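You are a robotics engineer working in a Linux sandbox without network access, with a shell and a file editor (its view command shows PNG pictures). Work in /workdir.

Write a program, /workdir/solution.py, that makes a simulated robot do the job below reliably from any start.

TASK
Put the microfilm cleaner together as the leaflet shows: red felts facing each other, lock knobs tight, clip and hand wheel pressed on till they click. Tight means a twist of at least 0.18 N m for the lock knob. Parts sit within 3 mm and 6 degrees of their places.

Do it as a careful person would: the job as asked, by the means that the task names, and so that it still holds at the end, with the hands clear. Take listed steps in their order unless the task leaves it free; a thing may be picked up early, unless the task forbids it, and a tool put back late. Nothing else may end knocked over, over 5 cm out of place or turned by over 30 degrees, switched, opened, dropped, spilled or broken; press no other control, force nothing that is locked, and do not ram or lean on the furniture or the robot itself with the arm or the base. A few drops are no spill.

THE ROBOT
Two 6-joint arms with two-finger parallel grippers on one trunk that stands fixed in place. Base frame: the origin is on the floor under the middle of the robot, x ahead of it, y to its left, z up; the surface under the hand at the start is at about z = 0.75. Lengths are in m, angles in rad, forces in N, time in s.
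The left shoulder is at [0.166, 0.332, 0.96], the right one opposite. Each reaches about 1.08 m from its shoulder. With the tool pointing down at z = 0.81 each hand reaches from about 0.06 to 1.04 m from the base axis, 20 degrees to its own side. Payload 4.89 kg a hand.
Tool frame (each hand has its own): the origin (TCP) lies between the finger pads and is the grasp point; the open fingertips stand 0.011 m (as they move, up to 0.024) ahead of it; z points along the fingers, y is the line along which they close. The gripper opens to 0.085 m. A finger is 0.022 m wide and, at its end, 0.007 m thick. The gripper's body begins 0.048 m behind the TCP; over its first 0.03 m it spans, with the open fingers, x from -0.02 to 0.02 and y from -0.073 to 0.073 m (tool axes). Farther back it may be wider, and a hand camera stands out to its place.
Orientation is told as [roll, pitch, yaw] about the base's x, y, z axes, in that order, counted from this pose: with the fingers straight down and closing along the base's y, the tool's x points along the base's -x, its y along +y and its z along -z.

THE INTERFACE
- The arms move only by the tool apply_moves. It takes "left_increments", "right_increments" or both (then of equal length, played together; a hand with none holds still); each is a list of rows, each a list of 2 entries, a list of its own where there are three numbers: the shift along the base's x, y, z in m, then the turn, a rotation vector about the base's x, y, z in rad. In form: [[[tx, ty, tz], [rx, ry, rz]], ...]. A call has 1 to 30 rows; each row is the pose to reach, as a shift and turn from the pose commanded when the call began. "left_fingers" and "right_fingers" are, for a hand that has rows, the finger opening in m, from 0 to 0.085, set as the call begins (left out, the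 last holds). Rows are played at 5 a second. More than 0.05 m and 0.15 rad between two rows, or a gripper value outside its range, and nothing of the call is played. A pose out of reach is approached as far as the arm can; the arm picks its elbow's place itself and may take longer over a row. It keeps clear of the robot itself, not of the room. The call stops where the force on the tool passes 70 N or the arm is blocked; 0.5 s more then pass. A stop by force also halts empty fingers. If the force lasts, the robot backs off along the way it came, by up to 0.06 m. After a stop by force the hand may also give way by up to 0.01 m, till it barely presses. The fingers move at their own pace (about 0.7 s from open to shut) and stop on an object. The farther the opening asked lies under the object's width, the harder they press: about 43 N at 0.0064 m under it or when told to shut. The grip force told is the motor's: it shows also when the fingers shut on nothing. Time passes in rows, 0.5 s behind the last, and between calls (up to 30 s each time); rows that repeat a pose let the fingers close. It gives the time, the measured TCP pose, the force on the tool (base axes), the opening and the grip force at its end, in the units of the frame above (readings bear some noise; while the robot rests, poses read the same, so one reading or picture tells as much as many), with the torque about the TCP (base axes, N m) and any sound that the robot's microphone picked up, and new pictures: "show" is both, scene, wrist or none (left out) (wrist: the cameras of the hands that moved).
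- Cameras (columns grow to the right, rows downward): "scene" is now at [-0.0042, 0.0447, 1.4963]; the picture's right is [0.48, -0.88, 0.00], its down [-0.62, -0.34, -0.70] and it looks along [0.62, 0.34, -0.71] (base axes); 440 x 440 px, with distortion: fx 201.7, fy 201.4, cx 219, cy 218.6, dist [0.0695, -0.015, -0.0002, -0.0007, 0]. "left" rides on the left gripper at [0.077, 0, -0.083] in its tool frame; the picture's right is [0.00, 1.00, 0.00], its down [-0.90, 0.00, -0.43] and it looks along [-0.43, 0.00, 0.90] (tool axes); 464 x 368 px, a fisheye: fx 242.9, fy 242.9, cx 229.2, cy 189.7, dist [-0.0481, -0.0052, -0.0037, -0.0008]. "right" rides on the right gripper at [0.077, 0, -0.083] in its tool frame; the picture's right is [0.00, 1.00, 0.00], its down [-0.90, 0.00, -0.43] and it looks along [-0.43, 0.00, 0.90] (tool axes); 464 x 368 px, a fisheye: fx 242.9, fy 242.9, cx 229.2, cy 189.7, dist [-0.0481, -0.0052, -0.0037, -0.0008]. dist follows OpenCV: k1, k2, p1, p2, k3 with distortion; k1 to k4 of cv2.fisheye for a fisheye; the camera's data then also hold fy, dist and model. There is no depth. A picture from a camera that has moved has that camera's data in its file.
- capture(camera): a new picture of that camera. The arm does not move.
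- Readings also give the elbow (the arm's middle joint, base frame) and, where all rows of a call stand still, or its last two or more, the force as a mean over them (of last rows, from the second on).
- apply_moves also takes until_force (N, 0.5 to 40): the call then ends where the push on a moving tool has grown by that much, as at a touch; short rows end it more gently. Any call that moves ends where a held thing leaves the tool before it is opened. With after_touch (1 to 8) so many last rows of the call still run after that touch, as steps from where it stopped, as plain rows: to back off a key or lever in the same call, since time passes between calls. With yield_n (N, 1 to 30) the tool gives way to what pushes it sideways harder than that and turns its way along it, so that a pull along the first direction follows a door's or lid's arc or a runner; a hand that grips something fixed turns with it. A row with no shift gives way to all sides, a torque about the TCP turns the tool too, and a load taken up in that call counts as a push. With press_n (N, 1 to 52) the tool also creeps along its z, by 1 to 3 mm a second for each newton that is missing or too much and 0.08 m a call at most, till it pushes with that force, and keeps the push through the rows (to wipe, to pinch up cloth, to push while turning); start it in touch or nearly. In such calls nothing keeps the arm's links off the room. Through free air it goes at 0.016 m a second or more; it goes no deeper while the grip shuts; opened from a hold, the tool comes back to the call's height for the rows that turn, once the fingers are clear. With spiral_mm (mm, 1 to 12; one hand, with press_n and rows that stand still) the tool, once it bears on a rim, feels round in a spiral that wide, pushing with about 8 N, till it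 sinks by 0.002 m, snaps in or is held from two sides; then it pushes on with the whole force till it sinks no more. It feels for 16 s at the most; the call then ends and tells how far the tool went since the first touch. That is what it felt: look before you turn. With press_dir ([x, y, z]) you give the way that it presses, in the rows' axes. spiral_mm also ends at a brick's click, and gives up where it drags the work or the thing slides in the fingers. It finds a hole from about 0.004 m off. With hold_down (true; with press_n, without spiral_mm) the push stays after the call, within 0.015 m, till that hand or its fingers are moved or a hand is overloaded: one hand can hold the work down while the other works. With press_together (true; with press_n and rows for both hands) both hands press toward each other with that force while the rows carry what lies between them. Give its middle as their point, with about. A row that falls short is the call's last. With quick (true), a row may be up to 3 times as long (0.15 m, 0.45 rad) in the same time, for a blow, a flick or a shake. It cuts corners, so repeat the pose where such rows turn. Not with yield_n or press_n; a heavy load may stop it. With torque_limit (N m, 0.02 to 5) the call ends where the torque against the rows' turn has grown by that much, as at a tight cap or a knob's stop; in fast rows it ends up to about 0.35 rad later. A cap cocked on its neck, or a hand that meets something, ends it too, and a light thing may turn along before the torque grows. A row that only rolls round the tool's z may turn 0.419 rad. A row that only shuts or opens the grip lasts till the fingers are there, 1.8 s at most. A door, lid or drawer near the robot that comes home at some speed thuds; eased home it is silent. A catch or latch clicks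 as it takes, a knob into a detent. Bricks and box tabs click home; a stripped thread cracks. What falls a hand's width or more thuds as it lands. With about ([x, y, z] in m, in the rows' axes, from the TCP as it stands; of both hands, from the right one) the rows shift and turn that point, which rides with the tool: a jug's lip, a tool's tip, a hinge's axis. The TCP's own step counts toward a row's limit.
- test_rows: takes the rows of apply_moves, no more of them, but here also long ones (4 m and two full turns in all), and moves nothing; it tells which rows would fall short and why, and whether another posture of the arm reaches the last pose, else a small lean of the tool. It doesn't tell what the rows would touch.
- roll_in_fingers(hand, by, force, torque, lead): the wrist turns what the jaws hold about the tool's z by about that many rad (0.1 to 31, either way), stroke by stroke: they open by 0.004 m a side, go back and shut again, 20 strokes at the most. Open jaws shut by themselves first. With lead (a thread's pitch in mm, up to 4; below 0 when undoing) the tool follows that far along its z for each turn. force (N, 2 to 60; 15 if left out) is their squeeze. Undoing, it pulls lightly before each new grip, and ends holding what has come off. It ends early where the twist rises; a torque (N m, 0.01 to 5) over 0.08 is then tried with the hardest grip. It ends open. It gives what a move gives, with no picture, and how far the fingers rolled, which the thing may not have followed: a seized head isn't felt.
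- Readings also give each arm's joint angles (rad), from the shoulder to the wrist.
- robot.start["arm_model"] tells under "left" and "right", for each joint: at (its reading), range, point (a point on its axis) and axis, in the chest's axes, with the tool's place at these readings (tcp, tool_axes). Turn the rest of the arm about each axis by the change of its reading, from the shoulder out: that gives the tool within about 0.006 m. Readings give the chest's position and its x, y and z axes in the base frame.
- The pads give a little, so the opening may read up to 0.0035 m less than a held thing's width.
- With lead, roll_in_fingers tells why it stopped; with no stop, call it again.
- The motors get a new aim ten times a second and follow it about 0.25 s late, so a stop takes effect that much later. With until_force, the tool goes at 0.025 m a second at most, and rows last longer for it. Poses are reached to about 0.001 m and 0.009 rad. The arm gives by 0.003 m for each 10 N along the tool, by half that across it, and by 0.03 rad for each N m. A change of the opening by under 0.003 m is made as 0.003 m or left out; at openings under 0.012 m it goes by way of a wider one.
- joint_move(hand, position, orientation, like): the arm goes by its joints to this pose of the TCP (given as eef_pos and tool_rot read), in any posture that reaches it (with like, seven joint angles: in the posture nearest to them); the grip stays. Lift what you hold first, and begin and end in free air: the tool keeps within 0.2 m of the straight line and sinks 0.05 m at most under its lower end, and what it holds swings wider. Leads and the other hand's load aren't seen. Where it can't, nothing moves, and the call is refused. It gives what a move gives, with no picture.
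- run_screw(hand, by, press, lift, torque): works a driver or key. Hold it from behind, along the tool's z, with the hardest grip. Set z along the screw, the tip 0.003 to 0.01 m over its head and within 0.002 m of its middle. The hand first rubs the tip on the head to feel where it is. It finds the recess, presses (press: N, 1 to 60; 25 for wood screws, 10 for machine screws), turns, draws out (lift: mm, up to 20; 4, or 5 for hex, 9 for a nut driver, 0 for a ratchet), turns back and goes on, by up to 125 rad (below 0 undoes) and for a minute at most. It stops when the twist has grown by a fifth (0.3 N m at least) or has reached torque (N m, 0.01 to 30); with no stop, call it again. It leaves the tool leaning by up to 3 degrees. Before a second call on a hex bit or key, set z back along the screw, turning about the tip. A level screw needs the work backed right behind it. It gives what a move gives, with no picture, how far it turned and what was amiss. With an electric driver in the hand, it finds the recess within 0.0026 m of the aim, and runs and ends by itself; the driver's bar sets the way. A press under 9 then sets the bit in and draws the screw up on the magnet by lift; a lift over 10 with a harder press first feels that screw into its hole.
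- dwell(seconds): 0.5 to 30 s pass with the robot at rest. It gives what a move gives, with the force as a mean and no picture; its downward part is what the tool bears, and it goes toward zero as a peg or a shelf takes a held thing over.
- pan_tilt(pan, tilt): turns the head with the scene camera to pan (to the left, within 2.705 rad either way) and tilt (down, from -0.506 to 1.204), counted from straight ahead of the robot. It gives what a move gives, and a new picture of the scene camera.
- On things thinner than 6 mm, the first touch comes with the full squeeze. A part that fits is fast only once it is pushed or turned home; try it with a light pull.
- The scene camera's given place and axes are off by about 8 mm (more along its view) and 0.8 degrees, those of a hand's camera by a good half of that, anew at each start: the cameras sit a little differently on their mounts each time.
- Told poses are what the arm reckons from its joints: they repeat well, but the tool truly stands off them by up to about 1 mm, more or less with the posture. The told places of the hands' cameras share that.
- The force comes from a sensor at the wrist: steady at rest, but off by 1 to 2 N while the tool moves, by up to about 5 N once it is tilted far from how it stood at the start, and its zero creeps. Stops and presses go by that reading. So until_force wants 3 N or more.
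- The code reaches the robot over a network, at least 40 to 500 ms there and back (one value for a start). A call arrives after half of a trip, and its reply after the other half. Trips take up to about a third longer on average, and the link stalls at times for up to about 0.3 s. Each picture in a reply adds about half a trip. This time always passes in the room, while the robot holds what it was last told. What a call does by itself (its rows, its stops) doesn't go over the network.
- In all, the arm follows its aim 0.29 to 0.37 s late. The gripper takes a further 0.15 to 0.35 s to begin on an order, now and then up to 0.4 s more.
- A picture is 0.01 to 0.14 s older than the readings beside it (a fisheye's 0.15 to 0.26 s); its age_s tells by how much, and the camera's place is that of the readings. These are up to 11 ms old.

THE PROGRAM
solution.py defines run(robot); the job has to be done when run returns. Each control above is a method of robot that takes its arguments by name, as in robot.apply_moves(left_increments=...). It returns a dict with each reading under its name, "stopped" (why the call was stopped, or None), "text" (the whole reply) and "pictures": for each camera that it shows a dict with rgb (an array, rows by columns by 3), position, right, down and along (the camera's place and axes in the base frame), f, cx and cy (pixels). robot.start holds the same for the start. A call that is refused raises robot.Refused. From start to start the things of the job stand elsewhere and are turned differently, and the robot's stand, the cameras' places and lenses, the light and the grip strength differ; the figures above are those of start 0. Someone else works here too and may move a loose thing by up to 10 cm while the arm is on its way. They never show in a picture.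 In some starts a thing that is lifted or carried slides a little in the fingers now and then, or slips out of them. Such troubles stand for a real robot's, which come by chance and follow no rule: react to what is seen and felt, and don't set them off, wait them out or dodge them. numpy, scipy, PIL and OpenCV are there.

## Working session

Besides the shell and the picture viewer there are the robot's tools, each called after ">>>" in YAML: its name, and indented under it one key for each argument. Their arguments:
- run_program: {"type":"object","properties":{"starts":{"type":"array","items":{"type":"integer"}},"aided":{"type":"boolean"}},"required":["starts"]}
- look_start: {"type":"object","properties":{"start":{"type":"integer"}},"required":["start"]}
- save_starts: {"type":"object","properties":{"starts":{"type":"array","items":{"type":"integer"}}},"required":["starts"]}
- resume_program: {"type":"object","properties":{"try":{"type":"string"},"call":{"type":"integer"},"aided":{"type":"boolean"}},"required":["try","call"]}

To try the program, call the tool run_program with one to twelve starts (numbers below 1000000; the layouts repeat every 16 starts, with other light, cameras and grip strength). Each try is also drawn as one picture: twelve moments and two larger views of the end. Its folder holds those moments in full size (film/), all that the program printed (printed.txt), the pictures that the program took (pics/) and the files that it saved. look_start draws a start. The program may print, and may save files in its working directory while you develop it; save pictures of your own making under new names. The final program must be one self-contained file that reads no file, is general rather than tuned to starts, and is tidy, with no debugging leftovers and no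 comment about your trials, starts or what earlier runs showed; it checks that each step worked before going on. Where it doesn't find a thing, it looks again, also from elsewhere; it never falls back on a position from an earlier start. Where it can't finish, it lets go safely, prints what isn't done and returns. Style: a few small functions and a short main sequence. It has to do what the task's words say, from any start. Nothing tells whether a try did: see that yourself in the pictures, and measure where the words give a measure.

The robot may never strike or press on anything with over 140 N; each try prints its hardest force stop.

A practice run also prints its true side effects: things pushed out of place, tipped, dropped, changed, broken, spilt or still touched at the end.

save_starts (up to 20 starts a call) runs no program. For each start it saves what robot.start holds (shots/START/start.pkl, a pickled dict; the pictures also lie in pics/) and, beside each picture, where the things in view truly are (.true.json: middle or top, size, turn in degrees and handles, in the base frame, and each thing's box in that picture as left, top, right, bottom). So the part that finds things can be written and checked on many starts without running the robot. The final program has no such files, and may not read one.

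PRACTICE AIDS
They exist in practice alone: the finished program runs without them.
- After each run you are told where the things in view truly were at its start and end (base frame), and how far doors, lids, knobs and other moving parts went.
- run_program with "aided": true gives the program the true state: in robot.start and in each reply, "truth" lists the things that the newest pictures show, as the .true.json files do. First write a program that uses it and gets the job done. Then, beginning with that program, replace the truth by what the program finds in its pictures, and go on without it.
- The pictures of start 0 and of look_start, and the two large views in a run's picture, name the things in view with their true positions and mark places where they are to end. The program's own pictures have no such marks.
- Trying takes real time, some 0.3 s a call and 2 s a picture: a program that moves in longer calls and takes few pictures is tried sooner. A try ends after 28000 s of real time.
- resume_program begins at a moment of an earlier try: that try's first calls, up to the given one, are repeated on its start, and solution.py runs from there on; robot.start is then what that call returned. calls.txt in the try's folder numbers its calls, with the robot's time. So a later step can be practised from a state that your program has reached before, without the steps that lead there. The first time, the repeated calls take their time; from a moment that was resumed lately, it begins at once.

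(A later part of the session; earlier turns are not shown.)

```bash
cd /workdir && ls && wc -l src/*.py dev/*.py && cat src/a_model.py src/b_arm.py
```

```text
dev
lay.py
pics
runs
shots
solution.py
src
start0
  165 src/a_model.py
  182 src/b_arm.py
   63 src/c_view.py
   93 src/d_deck.py
   72 src/e_fit.py
  247 src/g_steps.py
   78 src/h_main.py
   45 dev/base.py
   43 dev/cal0.py
   34 dev/cam.py
   29 dev/d.py
   20 dev/e1.py
   36 dev/e2.py
   21 dev/e3.py
   14 dev/e4.py
   28 dev/e5.py
   33 dev/e6.py
   21 dev/e7.py
   45 dev/fake.py
   23 dev/meas.py
   52 dev/rec.py
   26 dev/s1.py
   10 dev/t.py
   19 dev/t1.py
   15 dev/t2.py
   27 dev/truth.py
   10 dev/vw.py
 1451 total
"""Puts the microfilm cleaner together with the left arm, in the order of the leaflet.

Poses are 4 x 4 matrices in the base frame. The hand's frame sits at the TCP, with z up the
fingers, y along their closing line and the camera on the -x side. A part's frame sits in the
middle of its foot. The deck's frame sits in the middle of its top, x towards the leaflet.
"""
from collections import namedtuple
from itertools import product

import cv2
import numpy as np
from scipy.ndimage import gaussian_filter1d, map_coordinates
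from scipy.optimize import least_squares
from scipy.spatial.transform import Rotation

MM = 0.001
PI = np.pi
TABLE_Z = 0.75
DECK_HEIGHT = 0.03


class Trouble(Exception):
    """A step did not work."""


# ---------------------------------------------------------------- geometry

def pose(x=0.0, y=0.0, z=0.0, yaw=0.0, pitch=0.0, roll=0.0):
    T = np.eye(4)
    T[:3, :3] = Rotation.from_euler('xyz', [roll, pitch, yaw]).as_matrix()
    T[:3, 3] = x, y, z
    return T


def apply(T, points):
    return np.asarray(points) @ T[:3, :3].T + T[:3, 3]


def inverse(T):
    return np.linalg.inv(T)


def raised(T, dz):
    return pose(z=dz) @ T


def wrap(angle):
    return (angle + PI) % (2 * PI) - PI


def yaw_of(T):
    return np.arctan2(T[1, 0] - T[0, 1], T[0, 0] + T[1, 1])


def tilt_of(T):
    return np.arccos(np.clip(T[2, 2], -1, 1))


def apart(A, B):
    return np.linalg.norm(A[:3, 3] - B[:3, 3])


def unit(v):
    return v / (np.linalg.norm(v, axis=-1, keepdims=True) + 1e-12)


Solid = namedtuple('Solid', 'round centre half colour')


def box(dx, dy, z0, z1, colour=None, x=0.0, y=0.0):
    """An upright box, given in mm."""
    return Solid(False, np.array([x, y, (z0 + z1) / 2]) * MM, np.array([dx, dy, z1 - z0]) * MM / 2, colour)


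def disc(d, z0, z1, colour=None, x=0.0, y=0.0):
    """An upright cylinder, given in mm."""
    return box(d, d, z0, z1, colour, x, y)._replace(round=True)


def distance(solids, points):
    """Signed distance from points to the nearest of the solids."""
    nearest = np.inf
    for s in solids:
        q = np.abs(points - s.centre)
        if s.round:
            q = np.stack([np.hypot(q[..., 0], q[..., 1]), q[..., 2]], -1) - s.half[1:]
        else:
            q = q - s.half
        nearest = np.minimum(nearest, np.linalg.norm(np.maximum(q, 0), axis=-1) + np.minimum(q.max(-1), 0))
    return nearest


def rim(s, z, n=24):
    """Points round a solid's outline at height z, with their outward normals."""
    if s.round:
        a = (np.arange(n) + 0.5) * 2 * PI / n
        normal = np.c_[np.cos(a), np.sin(a), 0 * a]
        points = normal * s.half
    else:
        normal = np.repeat([[1, 0, 0], [0, 1, 0], [-1, 0, 0], [0, -1, 0]], n // 4, 0).astype(float)
        along = np.tile(np.linspace(-0.75, 0.75, n // 4), 4)[:, None] * np.cross([0, 0, 1], normal)
        points = (normal + along) * s.half
    return points + [s.centre[0], s.centre[1], z], normal


# ---------------------------------------------------------------- the kit

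# solids and holes; the TCP's height over the foot and the jaws' width in a grip; how many turns
# about its axis leave the part as it was (0: any); whether the jaws need a pair of flat sides
Kind = namedtuple('Kind', 'solids holes grip_z width symmetry flat')
KINDS = {
    'film platter': Kind([disc(25, 2.5, 38, 'grey'), disc(23, 38, 39, 'grey'), disc(100, 0, 2.5, 'grey')],
                         [box(8.6, 8.6, 0, 39)], 37 * MM, 25 * MM, 4, False),
    'film roll': Kind([disc(57, 0, 34.5, 'dark'), disc(33, 0, 35, 'grey')],
                      [disc(25.6, 0, 35)], 35 * MM, 56.5 * MM, 0, False),
    'empty core': Kind([disc(50, 0, 35, 'yellow')], [disc(25.6, 0, 35)], 35 * MM, 50 * MM, 0, False),
    'lock knob': Kind([disc(31.5, 3, 16, 'brass'), disc(28, 0, 18, 'brass')], [], 28 * MM, 31.5 * MM, 0, False),
    'felt pad block': Kind([box(15, 30, 0, 41, 'grey', x=-2.5), box(5, 28, 0, 40, 'red', x=7.5)],
                           [], 46 * MM, 30 * MM, 1, True),
    'pad clip': Kind([box(96, 28, 0, 12, 'orange')],
                     [disc(6.5, 0, 12, x=37), disc(6.5, 0, 12, x=-37)], 27 * MM, 28 * MM, 2, True),
    'dust roller': Kind([disc(34, 0, 39, 'blue')], [disc(8.4, 0, 39)], 38 * MM, 34 * MM, 0, False),
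    'guide roller': Kind([disc(21, 2, 39, 'grey'), disc(24, 0, 2, 'grey'), disc(24, 39, 41, 'grey')],
                         [disc(6.2, 0, 41)], 40 * MM, 23 * MM, 0, False),
    'hand wheel': Kind([disc(50, 2, 16, 'red'), disc(46, 0, 18, 'red'), disc(9, 18, 40, 'dark', x=17)],
                       [], 27 * MM, 50 * MM, 1, False),
}

DECK = [box(180, 320, -30, 0), box(50, 39, 0, 8, x=-54, y=5),
        disc(11, 0, 47.5, x=33, y=85), disc(11, 0, 47.5, x=33, y=-85),
        disc(11, 0, 50, x=-54, y=42), disc(11, 0, 50, x=-54, y=-32),
        disc(7.5, 0, 39, x=-54, y=110), disc(5.5, 0, 39, x=-54, y=-70), disc(7, 0, 18, x=-54, y=-126)]
FILM_PATH = np.array([[26.4, 113.9], [-53.9, 129.2], [-68.1, 123], [-73, 110.1], [-54, 25], [-54, -15],
                      [-67, -70], [-59.9, -81.9], [20, -107.6]]) * MM

# the part, its place in the deck's frame, and the height at which it meets its pin or slot
Step = namedtuple('Step', 'kind seat entry')


def step(kind, x, y, z, entry, yaw=0):
    return Step(kind, pose(x * MM, y * MM, z * MM, np.radians(yaw)), entry * MM)


STEPS = [
    step('film platter', 33, 85, 3, 47.5), step('film platter', 33, -85, 3, 47.5),
    step('film roll', 33, 85, 5.5, 47.5), step('empty core', 33, -85, 5.5, 47.5),
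    step('lock knob', 33, 85, 42, 47.5), step('lock knob', 33, -85, 42, 47.5),
    step('felt pad block', -43.6, 5, 0, 8, yaw=180), step('felt pad block', -64.4, 5, 0, 8),
    step('pad clip', -54, 5, 41, 50, yaw=90),
    step('dust roller', -54, 110, 3, 39), step('guide roller', -54, -70, 3, 39),
    step('hand wheel', -54, -126, 3, 18, yaw=-90),
]


class Part:
    """One part of the kit, where it was last seen."""

    def __init__(self, name, T, score=1.0):
        self.name, self.kind, self.T, self.score = name, KINDS[name], T, score
        self.height = max(s.centre[2] + s.half[2] for s in self.kind.solids)
        self.hull = np.vstack([rim(s, s.centre[2] + end * s.half[2], 16)[0]
                               for s in self.kind.solids for end in (-1, 1)])

    def middle(self):
        return apply(self.T, [0, 0, self.height / 2])


# ---------------------------------------------------------------- the arm

ROLL_LIMIT = 2.8     # of the last joint
STRETCH = 0.803      # of upper arm and forearm together, short of a straight elbow
BERTH = 0.013        # kept round hand and load in free air
CAMERA = np.array([-0.077, 0.0, 0.083])


def tip_depth(opening):
    """How far the fingertips stand below the TCP."""
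    return np.sqrt(0.05715 ** 2 - (opening / 2 - 0.005) ** 2) - 0.0321


def hand_balls(opening):
    """Rows of x, y, z, radius that fill the hand, in its own frame."""
    w, tip = opening / 2 / MM, -tip_depth(opening) / MM
    half = [(x, w + 3.5, tip + 3.5, 3.5) for x in (-7.5, 0, 7.5)]
    half += [(x, w + 6.5, tip + z, 6.5) for x in (-4.5, 4.5) for z in (13, 23, 33)]
    half += [(0, w + 13, tip + 52, 15), (0, (w + 68) / 2, tip + 65, 20), (0, 53, 66, 21), (0, 35, 85, 25)]
    body = [(0, 0, 75, 28), (0, 0, 110, 42), (0, 0, 150, 42), (0, 0, 190, 46), (0, 0, 242, 60),
            (-50, 0, 100, 26), (-76, 0, 96, 28), (34, 0, 112, 20)]
    return np.array(half + [(x, -y, z, r) for x, y, z, r in half] + body) * MM


class Hand:
    """The left arm with its gripper and camera."""

    def __init__(self, robot):
        self.robot, self.reply = robot, robot.start
        self.base = np.add(robot.start['chest position'], robot.start['arm_model']['left']['point'][0])
        self.aim = self.measured()
        self.opening = 0.085
        self.mount = np.zeros(6)
        self.heard = ''

    def measured(self):
        roll, pitch, yaw = self.reply['left_tool_rot']
        return pose(*self.reply['left_eef_pos'], yaw, pitch, roll)

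    def heading(self, T):
        """The direction of the arm's plane when the hand is at T."""
        x, y = (apply(T, [0, 0, 0.242]) - self.base)[:2]
        return np.arctan2(y, x) + np.arcsin(min(1, 0.134 / np.hypot(x, y)))

    def roll(self, T):
        return wrap(yaw_of(T) - self.heading(T))

    def wrist(self, T):
        """The middles of the wrist's first two joints when the hand is at T."""
        heading = self.heading(T)
        left = np.array([-np.sin(heading), np.cos(heading), 0])
        second = apply(T, [0, 0, 0.242]) - 0.1 * unit(np.cross(left, T[:3, 2]))
        return second + 0.127 * left, second

    def slack(self, T):
        """By how much T lies within the arm's reach."""
        span = np.linalg.norm(self.wrist(T)[0] - self.base)
        return min(STRETCH - span, span - 0.2, ROLL_LIMIT - abs(self.roll(T)))

    def balls(self, T, opening):
        """Rows of x, y, z, radius that fill hand, wrist and forearm at T."""
        (first, second), hand = self.wrist(T), hand_balls(opening)
        forearm = first - 0.08 * unit(first - self.base)
        arm = [[*second, 0.062], [*(first + second) / 2, 0.05], [*first, 0.062], [*forearm, 0.055]]
        return np.vstack([np.c_[apply(T, hand[:, :3]), hand[:, 3]], arm])

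    def between(self, A, B, step=0.04, turn=0.135):
        """Poses from A to B, turning the way round that the last joint allows."""
        yaws = [self.heading(T) + self.roll(T) for T in (A, B)]
        leans = [Rotation.from_matrix((T @ pose(yaw=-yaw))[:3, :3]).as_rotvec() for T, yaw in zip((A, B), yaws)]
        angle = np.hypot(np.linalg.norm(leans[1] - leans[0]), yaws[1] - yaws[0])
        poses = []
        for t in np.linspace(0, 1, int(max(apart(A, B) / step, angle / turn)) + 2)[1:]:
            T = pose(*A[:3, 3] + t * (B - A)[:3, 3], yaws[0] + t * (yaws[1] - yaws[0]))
            T[:3, :3] = Rotation.from_rotvec(leans[0] + t * (leans[1] - leans[0])).as_matrix() @ T[:3, :3]
            poses.append(T)
        return poses

    def play(self, poses, opening=None, **options):
        """Moves through the poses; tells whether the move was stopped."""
        if opening is not None:
            self.opening = options['left_fingers'] = float(opening)
        for i in range(0, len(poses), 30):
            rows = [[(T - self.aim)[:3, 3].tolist(),
                     Rotation.from_matrix(T[:3, :3] @ self.aim[:3, :3].T).as_rotvec().tolist()]
                    for T in poses[i:i + 30]]
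            self.reply = self.robot.apply_moves(left_increments=rows, **options)
            self.heard += str(self.reply.get('heard') or '')
            self.aim = poses[i:i + 30][-1]
            if self.reply['stopped'] or 'press_n' in options:
                self.aim = self.measured()
            if self.reply['stopped']:
                return True
        return False

    def move(self, T, opening=None, step=0.04, turn=0.135, **options):
        return self.play(self.between(self.aim, T, step, turn), opening, **options)

    def follow(self, corners, opening=None, step=0.045):
        """Moves through free air from corner to corner."""
        poses = [self.aim]
        for T in corners:
            if not np.allclose(T, poses[-1], atol=1e-4):
                poses += self.between(poses[-1], T, step, 0.14)
        if self.play(poses[1:] + poses[-1:], opening):
            raise Trouble(f'the arm was stopped on its way ({self.reply["stopped"]})')

    def grip(self, opening):
        self.play([self.aim], opening)
        return self.reply['left_opening']

    def look(self):
        picture = self.robot.capture(camera='left')['pictures']['left']
        return View(picture, self.mount, self.measured(), self.reply['left_opening'])


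class Bench:
    """What is known to stand on the table."""

    def __init__(self, hand):
        self.hand = hand
        self.deck = None
        self.furniture = []
        self.loose, self.fitted = [], []

    def gaps(self, balls, without=None):
        """The room round each ball; the furniture is given a wider berth than the kit."""
        kit = [(self.deck, DECK)] + [(p.T, p.kind.solids) for p in self.loose + self.fitted if p is not without]
        return np.min([distance(solids, apply(inverse(T), balls[..., :3])) - balls[..., 3] - berth
                       for group, berth in ((kit, 0.0), (self.furniture, 0.01)) for T, solids in group], 0)

    def swept(self, poses, opening, part, held):
        """For each pose, the balls that fill the arm, and the part if it is held so."""
        hull = [] if held is None else apply(inverse(held), part.hull)
        return np.array([[*self.hand.balls(T, opening), *([*apply(T, p), 0] for p in hull)] for T in poses])

    def room(self, poses, opening, part=None, held=None):
        """The least room that the arm has at these poses; the part is no obstacle."""
        slack = min(self.hand.slack(T) for T in poses)
        return slack if slack < 0 else min(slack, self.gaps(self.swept(poses, opening, part, held), part).min())

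    def above(self, T, opening, part, held=None):
        """The lowest pose straight over T from which the hand can move off sideways."""
        poses = [raised(T, dz) for dz in np.arange(0.01, 0.12, 0.005)]
        balls = self.swept(poses, opening, part, held)
        room = self.gaps(balls, None if held is None else part).min(1).clip(max=BERTH)
        room[(balls[..., 2] - balls[..., 3]).min(1) < TABLE_Z + 0.05] = -1
        return poses[np.argmax(room > room.max() - MM)]

    def route(self, goal, back, opening, part, held):
        """A way to the goal, drawn back towards the robot so far, that rises only where it must."""
        start, hand = self.hand.aim, self.hand
        corners = [start] + [pose(*-back * self.deck[:3, 0]) @ T for T in (start, goal)] * (back > 0) + [goal]
        poses = [start] + [T for A, B in zip(corners, corners[1:]) for T in hand.between(A, B, 0.022)]
        places = np.array(poses)[:, :3, 3]
        if held is not None:
            poses = [raised(T, places[:, 2].min() - T[2, 3]) for T in poses]
        rises = np.arange(0, 0.16, 0.008)
        room = self.gaps(self.swept(poses, opening, part, held) + rises[:, None, None, None] * [0, 0, 1, 0], part)
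        room = room.min(2).clip(max=BERTH)
        need = rises[np.argmax(room > room.max(0) - MM, 0)] + np.array(poses)[:, 2, 3]
        need[[0, -1]] = places[[0, -1], 2]
        way = np.cumsum(np.r_[0, np.linalg.norm(np.diff(places, axis=0), axis=1).clip(0.01)])
        heights = (need - np.abs(way[:, None] - way)).max(1)
        poses = [raised(T, z - T[2, 3]) for T, z in zip(poses, heights)]
        room = min(BERTH, self.room(poses[1:], opening, part, held))
        return poses + [goal], room, heights.max() + back / 2 - 30 * room

    def travel(self, goal, opening=None, part=None, held=None):
        """Takes the hand to the goal by a clear way."""
        width = max(self.hand.reply['left_opening'], opening or 0)
        routes = []
        for back in (0, 0.08, 0.16, 0.26):
            routes.append(self.route(goal, back, width, part, held))
            poses, room, _ = min(routes, key=lambda r: r[2])
            if room > BERTH - MM and max(T[2, 3] for T in poses) < max(goal[2, 3], self.hand.aim[2, 3]) + 0.03:
                break
        if room < min(0, self.room([self.hand.aim], width, part, held)):
            raise Trouble('there is no clear way for the hand')
        self.hand.follow(poses if held is not None else poses[::2] + [goal], opening)
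```

```bash
cd /workdir && cat src/c_view.py src/d_deck.py src/e_fit.py
```

```text
# ---------------------------------------------------------------- pictures

class View:
    """A picture of the hand's fisheye camera; mount corrects the camera's told place and axes."""

    def __init__(self, picture, mount, hand, opening):
        self.rgb = picture['rgb'].astype(np.float32)
        self.focal = np.array([picture['f'], picture['fy']])
        self.centre = np.array([picture['cx'], picture['cy']])
        self.bend = np.r_[np.asarray(picture['dist'])[::-1], 1]
        u, _, v = np.linalg.svd(np.array([picture['right'], picture['down'], picture['along']]).T)
        self.told = np.array(picture['position']), u @ v
        self.hand, self.opening = hand, opening
        self.remount(mount)

    def remount(self, mount):
        place, axes = self.told
        self.place, self.axes = place + axes @ mount[:3], axes @ Rotation.from_rotvec(mount[3:]).as_matrix()
        return self

    def project(self, points):
        q = (points - self.place) @ self.axes
        angle = np.arctan2(np.hypot(q[..., 0], q[..., 1]), q[..., 2]).clip(0, 1.3)[..., None]
        return unit(q[..., :2]) * angle * np.polyval(self.bend, angle ** 2) * self.focal + self.centre

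    def rays(self, pixels):
        m = (pixels - self.centre) / self.focal
        angle = bent = np.linalg.norm(m, axis=-1, keepdims=True).clip(0, 1.1)
        for _ in range(8):
            angle = bent / np.polyval(self.bend, angle ** 2)
        return np.concatenate([unit(m) * np.sin(angle), np.cos(angle)], -1) @ self.axes.T

    def blocked(self, points):
        """Whether the hand itself hides these points, or they lie outside the picture."""
        w, tip = self.opening / 2 / MM, -tip_depth(self.opening) / MM
        fingers = [box(80, 150, 46, 70, x=5)]
        for side in (-1, 1):
            fingers += [box(23, 14, tip - 1, tip + 40, y=side * (w + 6.5)),
                        box(38, 85 - w, tip + 33, 70, y=side * (w + 79) / 2)]
        eye, ends = apply(inverse(self.hand), self.place), apply(inverse(self.hand), points)
        steps = np.minimum(np.arange(0.05, 0.16, 0.003)[:, None], np.linalg.norm(ends - eye, axis=-1))
        hidden = distance(fingers, eye + steps[..., None] * unit(ends - eye)).min(0) < 0
        pixels = self.project(points)
        outside = np.any((pixels < 4) | (pixels > np.array(self.rgb.shape[1::-1]) - 5), -1)
        return hidden | outside | (np.linalg.norm((pixels - self.centre) / self.focal, axis=-1) > 0.92)

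    def on_level(self, pixels, z):
        d = self.rays(pixels)
        return self.place + d * ((z - self.place[2]) / np.minimum(d[..., 2:], -0.01))


def sample(image, pixels):
    """The image's values at these pixels; zero outside it."""
    flat = pixels.reshape(-1, 2).astype(np.float32)
    grid = np.resize(flat, (len(flat) // 1024 + 1, 1024, 2))
    values = cv2.remap(image, grid, None, cv2.INTER_LINEAR)
    return values.reshape(-1, *image.shape[2:])[:len(flat)].reshape(*pixels.shape[:-1], *image.shape[2:])


def level_grid(xs, ys, z=0.0):
    return np.stack([*np.meshgrid(xs, ys, indexing='ij'), np.full((len(xs), len(ys)), z)], -1)


# ---------------------------------------------------------------- finding the deck

def spot_deck(view):
    """The deck's rough pose (up to a half turn) from its teal top, and how well it shows."""
    cell = 0.005
    grid = level_grid(np.arange(0.1, 1.2, cell), np.arange(-0.6, 1.2, cell), TABLE_Z + DECK_HEIGHT)
    r, g, b = np.moveaxis(sample(cv2.GaussianBlur(view.rgb, (0, 0), 1), view.project(grid)), -1, 0)
    tint = (g + b - 2 * r) / (r + g + b + 30)
    vote = (np.clip(tint / 0.08, -1, 1) * (r + g + b > 90)).astype(np.float32)
    offsets = level_grid(*[np.arange(-44, 45) * cell] * 2)
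    best = (0, None)
    for yaw in np.radians(np.arange(-90, 90, 3)):
        edge = distance(DECK[:1], apply(pose(z=-0.015, yaw=-yaw), offsets))
        kernel = ((edge < 0) - 1.0 * ((edge >= 0) & (edge < 0.025))) / (edge < 0).sum()
        score = cv2.filter2D(vote, -1, kernel.astype(np.float32), borderType=cv2.BORDER_CONSTANT)
        if score.max() > best[0]:
            best = score.max(), pose(*grid.reshape(-1, 3)[score.argmax()], yaw)
    return best


def path_points():
    """Points along the film path that is printed on the deck, with its direction there."""
    points, along = [], []
    for a, b in zip(FILM_PATH, FILM_PATH[1:]):
        length = np.linalg.norm(b - a)
        for s in np.arange(3 * MM, length - 2 * MM, 3 * MM):
            points.append([*a + (b - a) * s / length, 0])
            along.append([*(b - a) / length, 0])
    return np.array(points), np.array(along)


def path_match(view, deck, turns):
    """The deck pose near this one at which the printed path lies on thin bright lines, and its score."""
    red = view.rgb[..., 0]
    lines = np.clip(cv2.morphologyEx(cv2.GaussianBlur(red, (0, 0), 0.7), cv2.MORPH_TOPHAT, np.ones((5, 5))), 0, 25)
    shifts = level_grid(*[np.arange(-20, 20.1) * MM] * 2).reshape(-1, 1, 3)
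    best = (-1, deck)
    for turn in turns:
        score = sample(lines, view.project(apply(deck @ pose(yaw=turn), path_points()[0][::2]) + shifts)).mean(1)
        if score.max() > best[0]:
            best = score.max(), pose(*shifts[score.argmax(), 0]) @ deck @ pose(yaw=turn)
    return best


def profiles(view, image, points, along, reach):
    """Picture values across a line at its points: pixels, normals, offsets and the values."""
    pixels = view.project(points)
    tangent = unit(view.project(points + 0.1 * MM * along) - pixels)
    normal = tangent[:, ::-1] * [1, -1]
    offsets = np.arange(-reach, reach + 0.1, 0.25)
    spots = (pixels[:, None, None] + normal[:, None, None] * offsets[:, None, None]
             + tangent[:, None, None] * np.array([[-1], [0], [1]]))
    return pixels, normal, offsets, sample(image, spots).mean(2)


def peaks(response, offsets):
    """Place and height of each row's highest peak; the height is zero if it lies at an end."""
    at = response.argmax(1)
    i = at.clip(1, len(offsets) - 2)
    a, b, c = (response[np.arange(len(i)), i + k] for k in (-1, 0, 1))
    return offsets[i] + 0.125 * ((c - a) / (2 * b - a - c + 1e-9)).clip(-1, 1), b * (at == i)


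def path_marks(view, deck, reach):
    """Where the printed path shows in the picture: points of the deck, their pixels and normals."""
    points, along = path_points()
    pixels, normal, offsets, values = profiles(view, view.rgb[..., 0], apply(deck, points),
                                               along @ deck[:3, :3].T, reach + 2.5)
    values = gaussian_filter1d(values, 2.5, axis=1)
    left, middle, right = values[:, :-20], values[:, 10:-10], values[:, 20:]
    shift, height = peaks(middle - (left + right) / 2, offsets[10:-10])
    good = (height > 6) & ((middle - np.maximum(left, right)).max(1) > 0.7 * height)
    return points[good], (pixels + normal * shift[:, None])[good], normal[good]


def calibrate(views, deck):
    """Fits the camera's mount and the deck's pose to the printed path in all views."""
    guesses = [path_match(view, deck, [0])[1] for view in views]
    x = np.zeros(10)

    def misses(x):
        T = deck @ pose(*x[6:])
        return np.concatenate([((view.remount(x[:6]).project(apply(T, points)) - pixels) * normal).sum(1)
                               for view, (points, pixels, normal) in zip(views, marks)] + [x[:6] * 20, x[8:9] * 2000])

    for reach in (4, 3, 2, 1.5):
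        marks = [path_marks(view, T, reach) for view, T in zip(views, guesses)]
        x = least_squares(misses, x, loss='soft_l1', f_scale=0.15, x_scale=MM).x
        left = np.abs(misses(x))
        guesses = [deck @ pose(*x[6:])] * len(views)
    return x[:6], guesses[0], (left < 0.4).sum() / (len(views) * len(path_points()[0]))


# ---------------------------------------------------------------- measuring a part

def edge_points(view, kind, T):
    """Points on the edges that a part at T shows the camera, and their directions, in its own frame."""
    eye, up = apply(inverse(T), view.place), np.array([0, 0, 1.0])
    points, along = [], []
    for s, end in product(kind.solids + kind.holes, (-1, 1)):
        p, normal = rim(s, s.centre[2] + end * s.half[2], 48 if s.half[0] > 0.01 else 20)
        side, cap = ((eye - p) * normal).sum(1) > 0, end * (eye[2] - p[:, 2]) > 0
        shown = cap if s.colour is None else (side != cap) | (cap & (s.half[2] > 4 * MM))
        points.append(p[shown])
        along.append(np.cross(up, normal[shown]))
    for s in kind.solids:
        x, y = (eye - s.centre)[:2]
        if s.round:
            a = np.arctan2(y, x) + np.array([-1, 1]) * np.arccos(min(1, s.half[0] / np.hypot(x, y)))
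            corners = np.c_[np.cos(a), np.sin(a)][:2 * (np.hypot(x, y) > 2 * s.half[0])]
        else:
            corners = [c for c in product((-1, 1), repeat=2) if np.any(np.multiply(c, (x, y)) > s.half[:2])]
        for corner, z in product(corners, np.linspace(-0.7, 0.7, int(s.half[2] / (3 * MM)))):
            points.append([s.centre + s.half * [*corner, z]])
            along.append([up])
    points, along = np.vstack(points), np.vstack(along)
    sight = points + np.arange(1, 60, 2)[:, None, None] * MM * unit(eye - points)
    seen = (distance(kind.solids, sight).min(0) > -0.3 * MM) & ~view.blocked(apply(T, points))
    return points[seen], along[seen]


def edge_marks(view, kind, T, reach):
    """The picture's edges next to the part's: points of the part, their pixels, normals and weights."""
    points, along = edge_points(view, kind, T)
    pixels, normal, offsets, values = profiles(view, np.sqrt(view.rgb + 10), apply(T, points),
                                               along @ T[:3, :3].T, reach + 2)
    slope = np.linalg.norm(gaussian_filter1d(values, 2.5, axis=1, order=1), axis=2)[:, 4:-4] * 4
    shift, height = peaks(slope / (1 + (offsets[4:-4] / (2 * reach + 2)) ** 2), offsets[4:-4])
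    return points, pixels + normal * shift[:, None], normal, np.clip(height / 0.6 - 0.4, 0, 1)


def fit(part, views, spread, axes=np.eye(4), reaches=(4, 2.5, 1.5, 1.5)):
    """The part's pose that best lays its edges on the pictures', and the share of them that match.

    spread says how far it may be off in x, y, z, yaw, pitch and roll, counted in the given axes.
    """
    pivot = axes.copy()
    pivot[:3, 3] = part.middle()
    local, x = inverse(pivot) @ part.T, np.zeros(6)

    def placed(x):
        return pivot @ pose(*x * spread) @ local

    def misses(x):
        T = placed(x)
        return np.concatenate([((view.project(apply(T, points)) - pixels) * normal).sum(1)
                               for view, (points, pixels, normal, _) in zip(views, marks)])

    for reach in reaches:
        marks = [edge_marks(view, part.kind, placed(x), reach) for view in views]
        weight = np.concatenate([m[3] for m in marks])
        if len(weight) < 10:
            return part.T, 0.0
        for _ in range(4):
            miss = misses(x)
            slopes = np.stack([misses(x + d) - miss for d in np.eye(6) * 0.01], 1) / 0.01
            w = weight / (1 + (miss / (0.35 * reach)) ** 2)
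            x = x - np.linalg.solve(slopes.T * w @ slopes + np.eye(6), slopes.T @ (w * miss) + x)
    return placed(x), float(np.mean((np.abs(misses(x)) < 1) & (weight > 0.2)))


ON_TABLE = np.array([0.01, 0.01, 0.001, 0.3, 0, 0])
IN_HAND = np.array([0.005, 0.0005, 0.005, 0.02, 0.1, 0.005])
```

```bash
cd /workdir && cat src/g_steps.py src/h_main.py
```

```text
# ---------------------------------------------------------------- taking and setting down

def grasps(part, leans):
    """Poses of the hand, in the part's frame, that hold it."""
    kind, pad = part.kind, 0.015
    for lean, yaw in product(leans, np.arange(0, 2 * PI, PI if kind.flat else PI / 6)):
        yield pose(kind.solids[0].centre[0], 0, kind.grip_z - pad + 0.008 * abs(lean), yaw, -lean) @ pose(z=pad)


def plan(bench, part, places, leans=(0,)):
    """The grasp and the place that leave the hand most room; None where none is free."""
    hand, width, best = bench.hand, part.kind.width, (-np.inf, None)

    def merit(T, opening):
        room = bench.room([raised(T, dz) for dz in (0, 0.02, 0.06)], opening, part)
        return min(room, 0.012) - 0.0005 * abs(hand.roll(T)) - 0.004 * tilt_of(T) if room > 0 else -np.inf

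    for grasp in grasps(part, leans):
        taking = merit(part.T @ grasp, width + 0.018)
        for place in places if taking + 0.012 > best[0] else ():
            best = max(best, (taking + merit(place @ grasp, width + 0.004), (grasp, place)), key=lambda b: b[0])
    return best[1]


def centred(kind, grasp):
    """The grasp as it is once the jaws have shut and have drawn the part into their middle."""
    held = inverse(grasp)
    if kind.flat:
        turn = np.arctan2(held[0, 1], held[1, 1])
        held[:3, :3] = pose(yaw=wrap(2 * turn) / 2)[:3, :3] @ held[:3, :3]
    held[1, 3] = 0
    return inverse(held)


def take(bench, part, grasp):
    """Picks the part up; returns how it is held."""
    hand, opening = bench.hand, part.kind.width + 0.018
    views = []
    for lift in (0.05, 0):
        hover = bench.above(part.T @ grasp, opening, part)
        higher = raised(hover, lift) @ pose(x=0.7 * lift)
        bench.travel(higher if bench.room([higher], opening) > BERTH else hover, opening)
        TAG[0] = ('high ' if lift else 'pre ') + part.name
        views.append(hand.look())
        T, match = fit(part, views[-1:], ON_TABLE)
        LOG(TAG[0].split()[0], part, T, match)
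        if match < 0.35 or apart(T, part.T) > (0.006 if lift else 0.003) or MOVED(bench, part):
            raise Trouble('it is no longer where it was seen')
        part.T, _ = fit(part, views, ON_TABLE)
    hand.follow([raised(part.T @ grasp, hover[2, 3] - (part.T @ grasp)[2, 3])])
    if hand.move(part.T @ grasp, step=0.005, until_force=6):
        raise Trouble('the fingers met something on their way down')
    TAG[0] = 'at ' + part.name
    views.append(hand.look())
    part.T, match = fit(part, views, ON_TABLE)
    LOG('at', part, part.T, match)
    grasp = centred(part.kind, inverse(part.T) @ hand.measured())
    if abs(hand.grip(0) - part.kind.width) > 0.004:
        raise Trouble('the jaws did not shut on it')
    TAG[0] = 'shut ' + part.name
    held(bench, part, grasp)
    print('   lift at', hand.reply['clock'], hand.reply['left_eef_pos'])
    hand.follow([bench.above(hand.aim, part.kind.width, part, grasp)], step=0.025)
    TAG[0] = 'lifted ' + part.name
    held(bench, part, grasp)
    return grasp


def held(bench, part, grasp):
    """How the part sits in the fingers now."""
    hand = bench.hand
    view = hand.look()
    if hand.reply['left_opening'] < part.kind.width - 0.006:
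        LOG('LOST', part, part.T, 0)
        raise Trouble('it slipped out of the fingers')
    part.T = view.hand @ inverse(grasp)
    T, match = fit(part, [view], IN_HAND, view.hand)
    LOG(TAG[0].split()[0], part, T, match)
    return grasp


def let_go(bench, part):
    hand = bench.hand
    roomy = bench.room([hand.aim], part.kind.width + 0.012, part) > 2 * MM
    hand.grip(part.kind.width + (0.012 if roomy else 0.004))
    hand.follow([bench.above(hand.aim, hand.opening, part)])


def free_spots(bench, part):
    """Places on the table with room all round, the nearest first."""
    spots = apply(bench.deck, level_grid(np.arange(-0.22, 0.11, 0.03), np.arange(-0.45, 0.46, 0.03)).reshape(-1, 3))
    spots[:, 2] = TABLE_Z
    radius = np.hypot(part.hull[:, 0], part.hull[:, 1]).max()
    spots = [p for p in spots if 0.4 < np.linalg.norm((p - bench.hand.base)[:2]) < 0.8
             and bench.gaps(np.r_[p + [0, 0, 0.02], radius], part) > 0.045]
    return sorted(spots, key=lambda p: np.linalg.norm(p - part.T[:3, 3]))


def set_down(bench, part, grasp, place):
    hand = bench.hand
    bench.travel(bench.above(place @ grasp, part.kind.width, part, grasp), None, part, grasp)
    TAG[0] = 'ferry ' + part.name
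    grasp = held(bench, part, grasp)
    hand.move(raised(place @ grasp, -0.003), step=0.004, until_force=4)
    part.T = place
    let_go(bench, part)


def bring_near(bench, part):
    """Moves a part that the upright hand cannot take to a free spot."""
    places = [pose(*p, yaw_of(part.T) + turn) for p in free_spots(bench, part)[:2] for turn in (0, -1, 1)]
    choice = plan(bench, part, places, (0.15, -0.15, 0.3, -0.3, 0.45, -0.45))
    if choice is None:
        raise Trouble('it cannot be reached')
    set_down(bench, part, take(bench, part, choice[0]), choice[1])


# ---------------------------------------------------------------- fitting

def insert(bench, part, grasp, seat, entry):
    """Sets the held part on its pin or into its slot."""
    hand = bench.hand
    rest = {'lock knob': 5.5, 'pad clip': 2.0, 'hand wheel': 2.0}.get(part.name, 0) * MM
    hover = bench.above(raised(seat @ grasp, entry), part.kind.width, part, grasp)
    bench.travel(hover, None, part, grasp)
    TAG[0] = 'above ' + part.name
    grasp = held(bench, part, grasp)
    goal = seat @ grasp
    hand.follow([raised(goal, entry + 0.005)])
    TAG[0] = 'near ' + part.name
    held(bench, part, grasp)
    hand.move(raised(goal, -0.003), step=0.004, until_force=6)
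    short = hand.measured()[2, 3] - goal[2, 3] - rest
    print('   down', round(short / MM, 1), 'off', np.round((hand.measured() - goal)[:2, 3] / MM, 1), hand.reply['left_force'])
    if short > 0.002:
        hand.play([hand.aim] * 3, press_n=8, spiral_mm=3)
        print('   spiral', round((hand.measured()[2, 3] - goal[2, 3] - rest) / MM, 1), np.round((hand.measured() - goal)[:2, 3] / MM, 1), hand.reply['stopped'])
        hand.move(raised(hand.aim, goal[2, 3] - 0.003 - hand.aim[2, 3]), step=0.004, until_force=6)
        short = hand.measured()[2, 3] - goal[2, 3] - rest
        print('   down', round(short / MM, 1))
    TAG[0] = 'seated ' + part.name
    held(bench, part, grasp)
    if short > 0.002:
        raise Trouble('it did not go home')
    part.T = seat


def turned(T, axis, angle):
    """T turned about the upright axis of a seat."""
    centre = pose(*axis[:3, 3])
    return centre @ pose(yaw=angle) @ inverse(centre) @ T


def tighten(bench, part):
    """Runs the held knob down its stud in long strokes with a light grip, then twists it tight."""
    hand, axis = bench.hand, part.T
    hand.move(raised(hand.aim, -1.0 * MM), part.kind.width - 1.5 * MM)
    total = 0
    for _ in range(10):
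        angle = hand.roll(hand.aim) + ROLL_LIMIT - 0.1
        r0 = hand.roll(hand.aim)
        stopped = hand.move(raised(turned(hand.aim, axis, -angle), -angle / (2 * PI) * MM), turn=0.4, torque_limit=0.15)
        total += r0 - hand.roll(hand.measured())
        print('   stroke', round(total, 2), stopped, round((hand.measured()[2, 3] - axis[2, 3] - part.kind.grip_z) / MM, 1), hand.reply['left_force'], hand.reply['left_ft_torque'], hand.reply['left_grip_force'])
        hand.grip(part.kind.width + 0.009)
        z = hand.measured()[2, 3]
        hand.move(pose(*axis[:2, 3], z, hand.heading(hand.aim) + (0 if stopped else ROLL_LIMIT - 0.1)), turn=0.4)
        TAG[0] = 'stroke ' + part.name
        hand.look()
        if stopped:
            hand.grip(0)
            stopped = hand.move(turned(hand.aim, axis, -0.8), turn=0.03, torque_limit=0.35)
            print('   twist', stopped, round(hand.roll(hand.measured()), 2), hand.reply['left_ft_torque'])
            if stopped:
                return
        hand.grip(part.kind.width - 1.5 * MM)
    raise Trouble('it did not come tight')


def press_home(bench, part):
    """Presses on the part with the shut fingertips, harder step by step, till it clicks."""
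    hand = bench.hand
    x, z = (-0.003, 0.018) if part.name == 'hand wheel' else (0, 0.012)
    touch = min((part.T @ pose(x, 0, z + tip_depth(0), yaw) for yaw in (0, PI)), key=lambda T: abs(hand.roll(T)))
    bench.travel(raised(touch, 0.04), 0)
    hand.move(raised(touch, -0.002), step=0.005, until_force=5)
    print('   touch', round((hand.measured() - touch)[2, 3] / MM, 1))
    while 'snap' not in hand.heard and hand.reply['left_force'][2] < 52 and hand.aim[2, 3] > touch[2, 3] - 0.025:
        hand.move(raised(hand.aim, -0.003), step=0.0015)
        print('   press', round((hand.measured() - touch)[2, 3] / MM, 1), hand.reply['left_force'])
    hand.follow([raised(touch, 0.04)])
    if 'snap' not in hand.heard:
        raise Trouble('it did not click')


def seats(bench, job):
    """The poses in which a part may take its place."""
    n = KINDS[job.kind].symmetry or 12
    return [bench.deck @ job.seat @ pose(yaw=2 * PI * k / n) for k in range(n)]


def do_step(bench, job):
    hand = bench.hand
    part = locate(bench, job.kind, job.seat)
    choice = plan(bench, part, seats(bench, job))
    if choice is None:
        print('   ferry')
        bring_near(bench, part)
        return False
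    grasp, seat = take(bench, part, choice[0]), choice[1]
    if job.kind == 'lock knob':
        seat = seat @ pose(yaw=ROLL_LIMIT - 0.2 - hand.roll(seat @ grasp))
    hand.heard = ''
    insert(bench, part, grasp, seat, job.entry - job.seat[2, 3])
    if job.kind == 'lock knob':
        tighten(bench, part)
    let_go(bench, part)
    bench.loose.remove(part)
    bench.fitted.append(part)
    if job.kind in ('pad clip', 'hand wheel') and 'snap' not in hand.heard:
        press_home(bench, part)
    TAG[0] = 'done ' + part.name
    bench.travel(raised(hand.aim, 0.02), 0.06)
    T, match = fit(part, [hand.look()], ON_TABLE)
    LOG('done', part, T, match)
    return True


def look_at(bench, spot):
    """Looks down on the spot from a little way off."""
    heading = bench.hand.heading(pose(*spot))
    for lean, turn, height in product((0, 0.2, 0.4, 0.6), (0, 0.6, -0.6), (0.17, 0.25)):
        T = pose(*spot[:2], TABLE_Z, heading + turn, -lean) @ pose(x=0.02, z=height)
        if bench.room([T], 0.085) > BERTH:
            bench.travel(T, 0.085)
            return observe(bench, bench.hand.look())


def locate(bench, name, seat):
    for _ in range(2):
        known = [p for p in bench.loose if p.name == name]
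        if known:
            return min(known, key=lambda p: apart(p.T, bench.deck @ seat))
        survey(bench)
    raise Trouble('it was not found')


# ---------------------------------------------------------------- main sequence

def park_right_arm(robot):
    shift = np.array([0.3, -0.5, 1.05]) - robot.start['right_eef_pos']
    n = int(np.linalg.norm(shift) / 0.04) + 1
    robot.apply_moves(right_increments=[[(shift * k / n).tolist(), [0, 0, 0]] for k in range(1, n + 1)])


def camera_at(x, y, z, yaw=0.0, lean=0.0):
    return pose(x, y, z, yaw, -lean) @ pose(*-CAMERA)


def find_deck(bench):
    """Finds the deck, and with it how the camera truly sits on the hand."""
    hand = bench.hand
    TAG[0] = 'first'
    score, deck = spot_deck(hand.look())
    TAG[0] = 'cal'
    hand.follow([deck @ camera_at(-0.06, 0, 0.34)])
    views = [hand.look()]
    score, deck = spot_deck(views[0])
    deck = max((path_match(views[0], deck @ pose(yaw=flip), np.radians(np.arange(-4, 5))) for flip in (0, PI)),
               key=lambda m: m[0])[1]
    for spot in [(-0.05, 0.11, 0.2, 0, 0), (-0.02, 0.17, 0.21, -1.5, 0.4), (-0.02, -0.02, 0.2, -1.5, 0),
                 (-0.19, 0, 0.19, 0, 0.4), (-0.05, -0.11, 0.2, 0, 0), (-0.02, -0.17, 0.21, 1.5, 0.4),
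                 (-0.02, 0.02, 0.2, 1.5, 0)]:
        hand.follow([deck @ camera_at(*spot)])
        views.append(hand.look())
    hand.mount, bench.deck, share = calibrate(views, deck)
    print('calibrated', np.round(hand.mount * 1e3, 1), np.round(bench.deck[:3, 3], 4), round(yaw_of(bench.deck), 4), round(share, 2))
    EXTRA.update(mount=hand.mount, deck=bench.deck)
    bench.furniture = [(bench.deck, [box(1000, 3000, -30, 1000, x=835)]),
                       (bench.deck @ pose(0.105, 0, -0.03, pitch=PI / 6), [box(300, 465, 0, 310, x=150)])]
    hand.follow([deck @ camera_at(-0.1, 0, 0.33)])


def survey(bench):
    hand = bench.hand
    TAG[0] = 'survey'
    for x, y, lean in [(-0.02, -0.38, 0.2), (-0.18, -0.38, 0), (-0.2, 0, 0), (-0.18, 0.38, 0), (-0.02, 0.38, 0.2)]:
        bench.travel(bench.deck @ camera_at(x, y, 0.33, 0, lean), 0.085)
        observe(bench, hand.look())


def run(robot):
    bench = Bench(Hand(robot))
    park_right_arm(robot)
    find_deck(bench)
    survey(bench)
    for job in STEPS:
        for attempt in range(5):
            print(job.kind, bench.hand.reply['clock'])
            try:
                if do_step(bench, job):
                    break
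            except Trouble as e:
                print('   TROUBLE', job.kind, str(e)[:90], bench.hand.reply['clock'], bench.hand.reply['left_eef_pos'])
                if 'home' in str(e) or 'tight' in str(e) or 'click' in str(e):
                    bench.hand.grip(min(0.085, bench.hand.reply['left_opening'] + 0.006))
                    bench.hand.follow([raised(bench.hand.aim, 0.08)])
                    bench.hand.look()
                    return
                TAG[0] = 'after ' + job.kind
                bench.hand.look()
                spot = bench.hand.aim[:3, 3]
                bench.hand.follow([raised(bench.hand.aim, 0.03)])
                look_at(bench, spot)
                if ODD:
                    c = ODD[0]
                    for d in ((0.04, 0.06), (-0.06, -0.04), (0, 0)):
                        look_at(bench, np.add(c[:2], d))
                    ODD.clear()
                    break
    bench.travel(bench.deck @ camera_at(-0.1, 0, 0.25), 0.085)
    TAG[0] = 'end'
    bench.hand.look()
```

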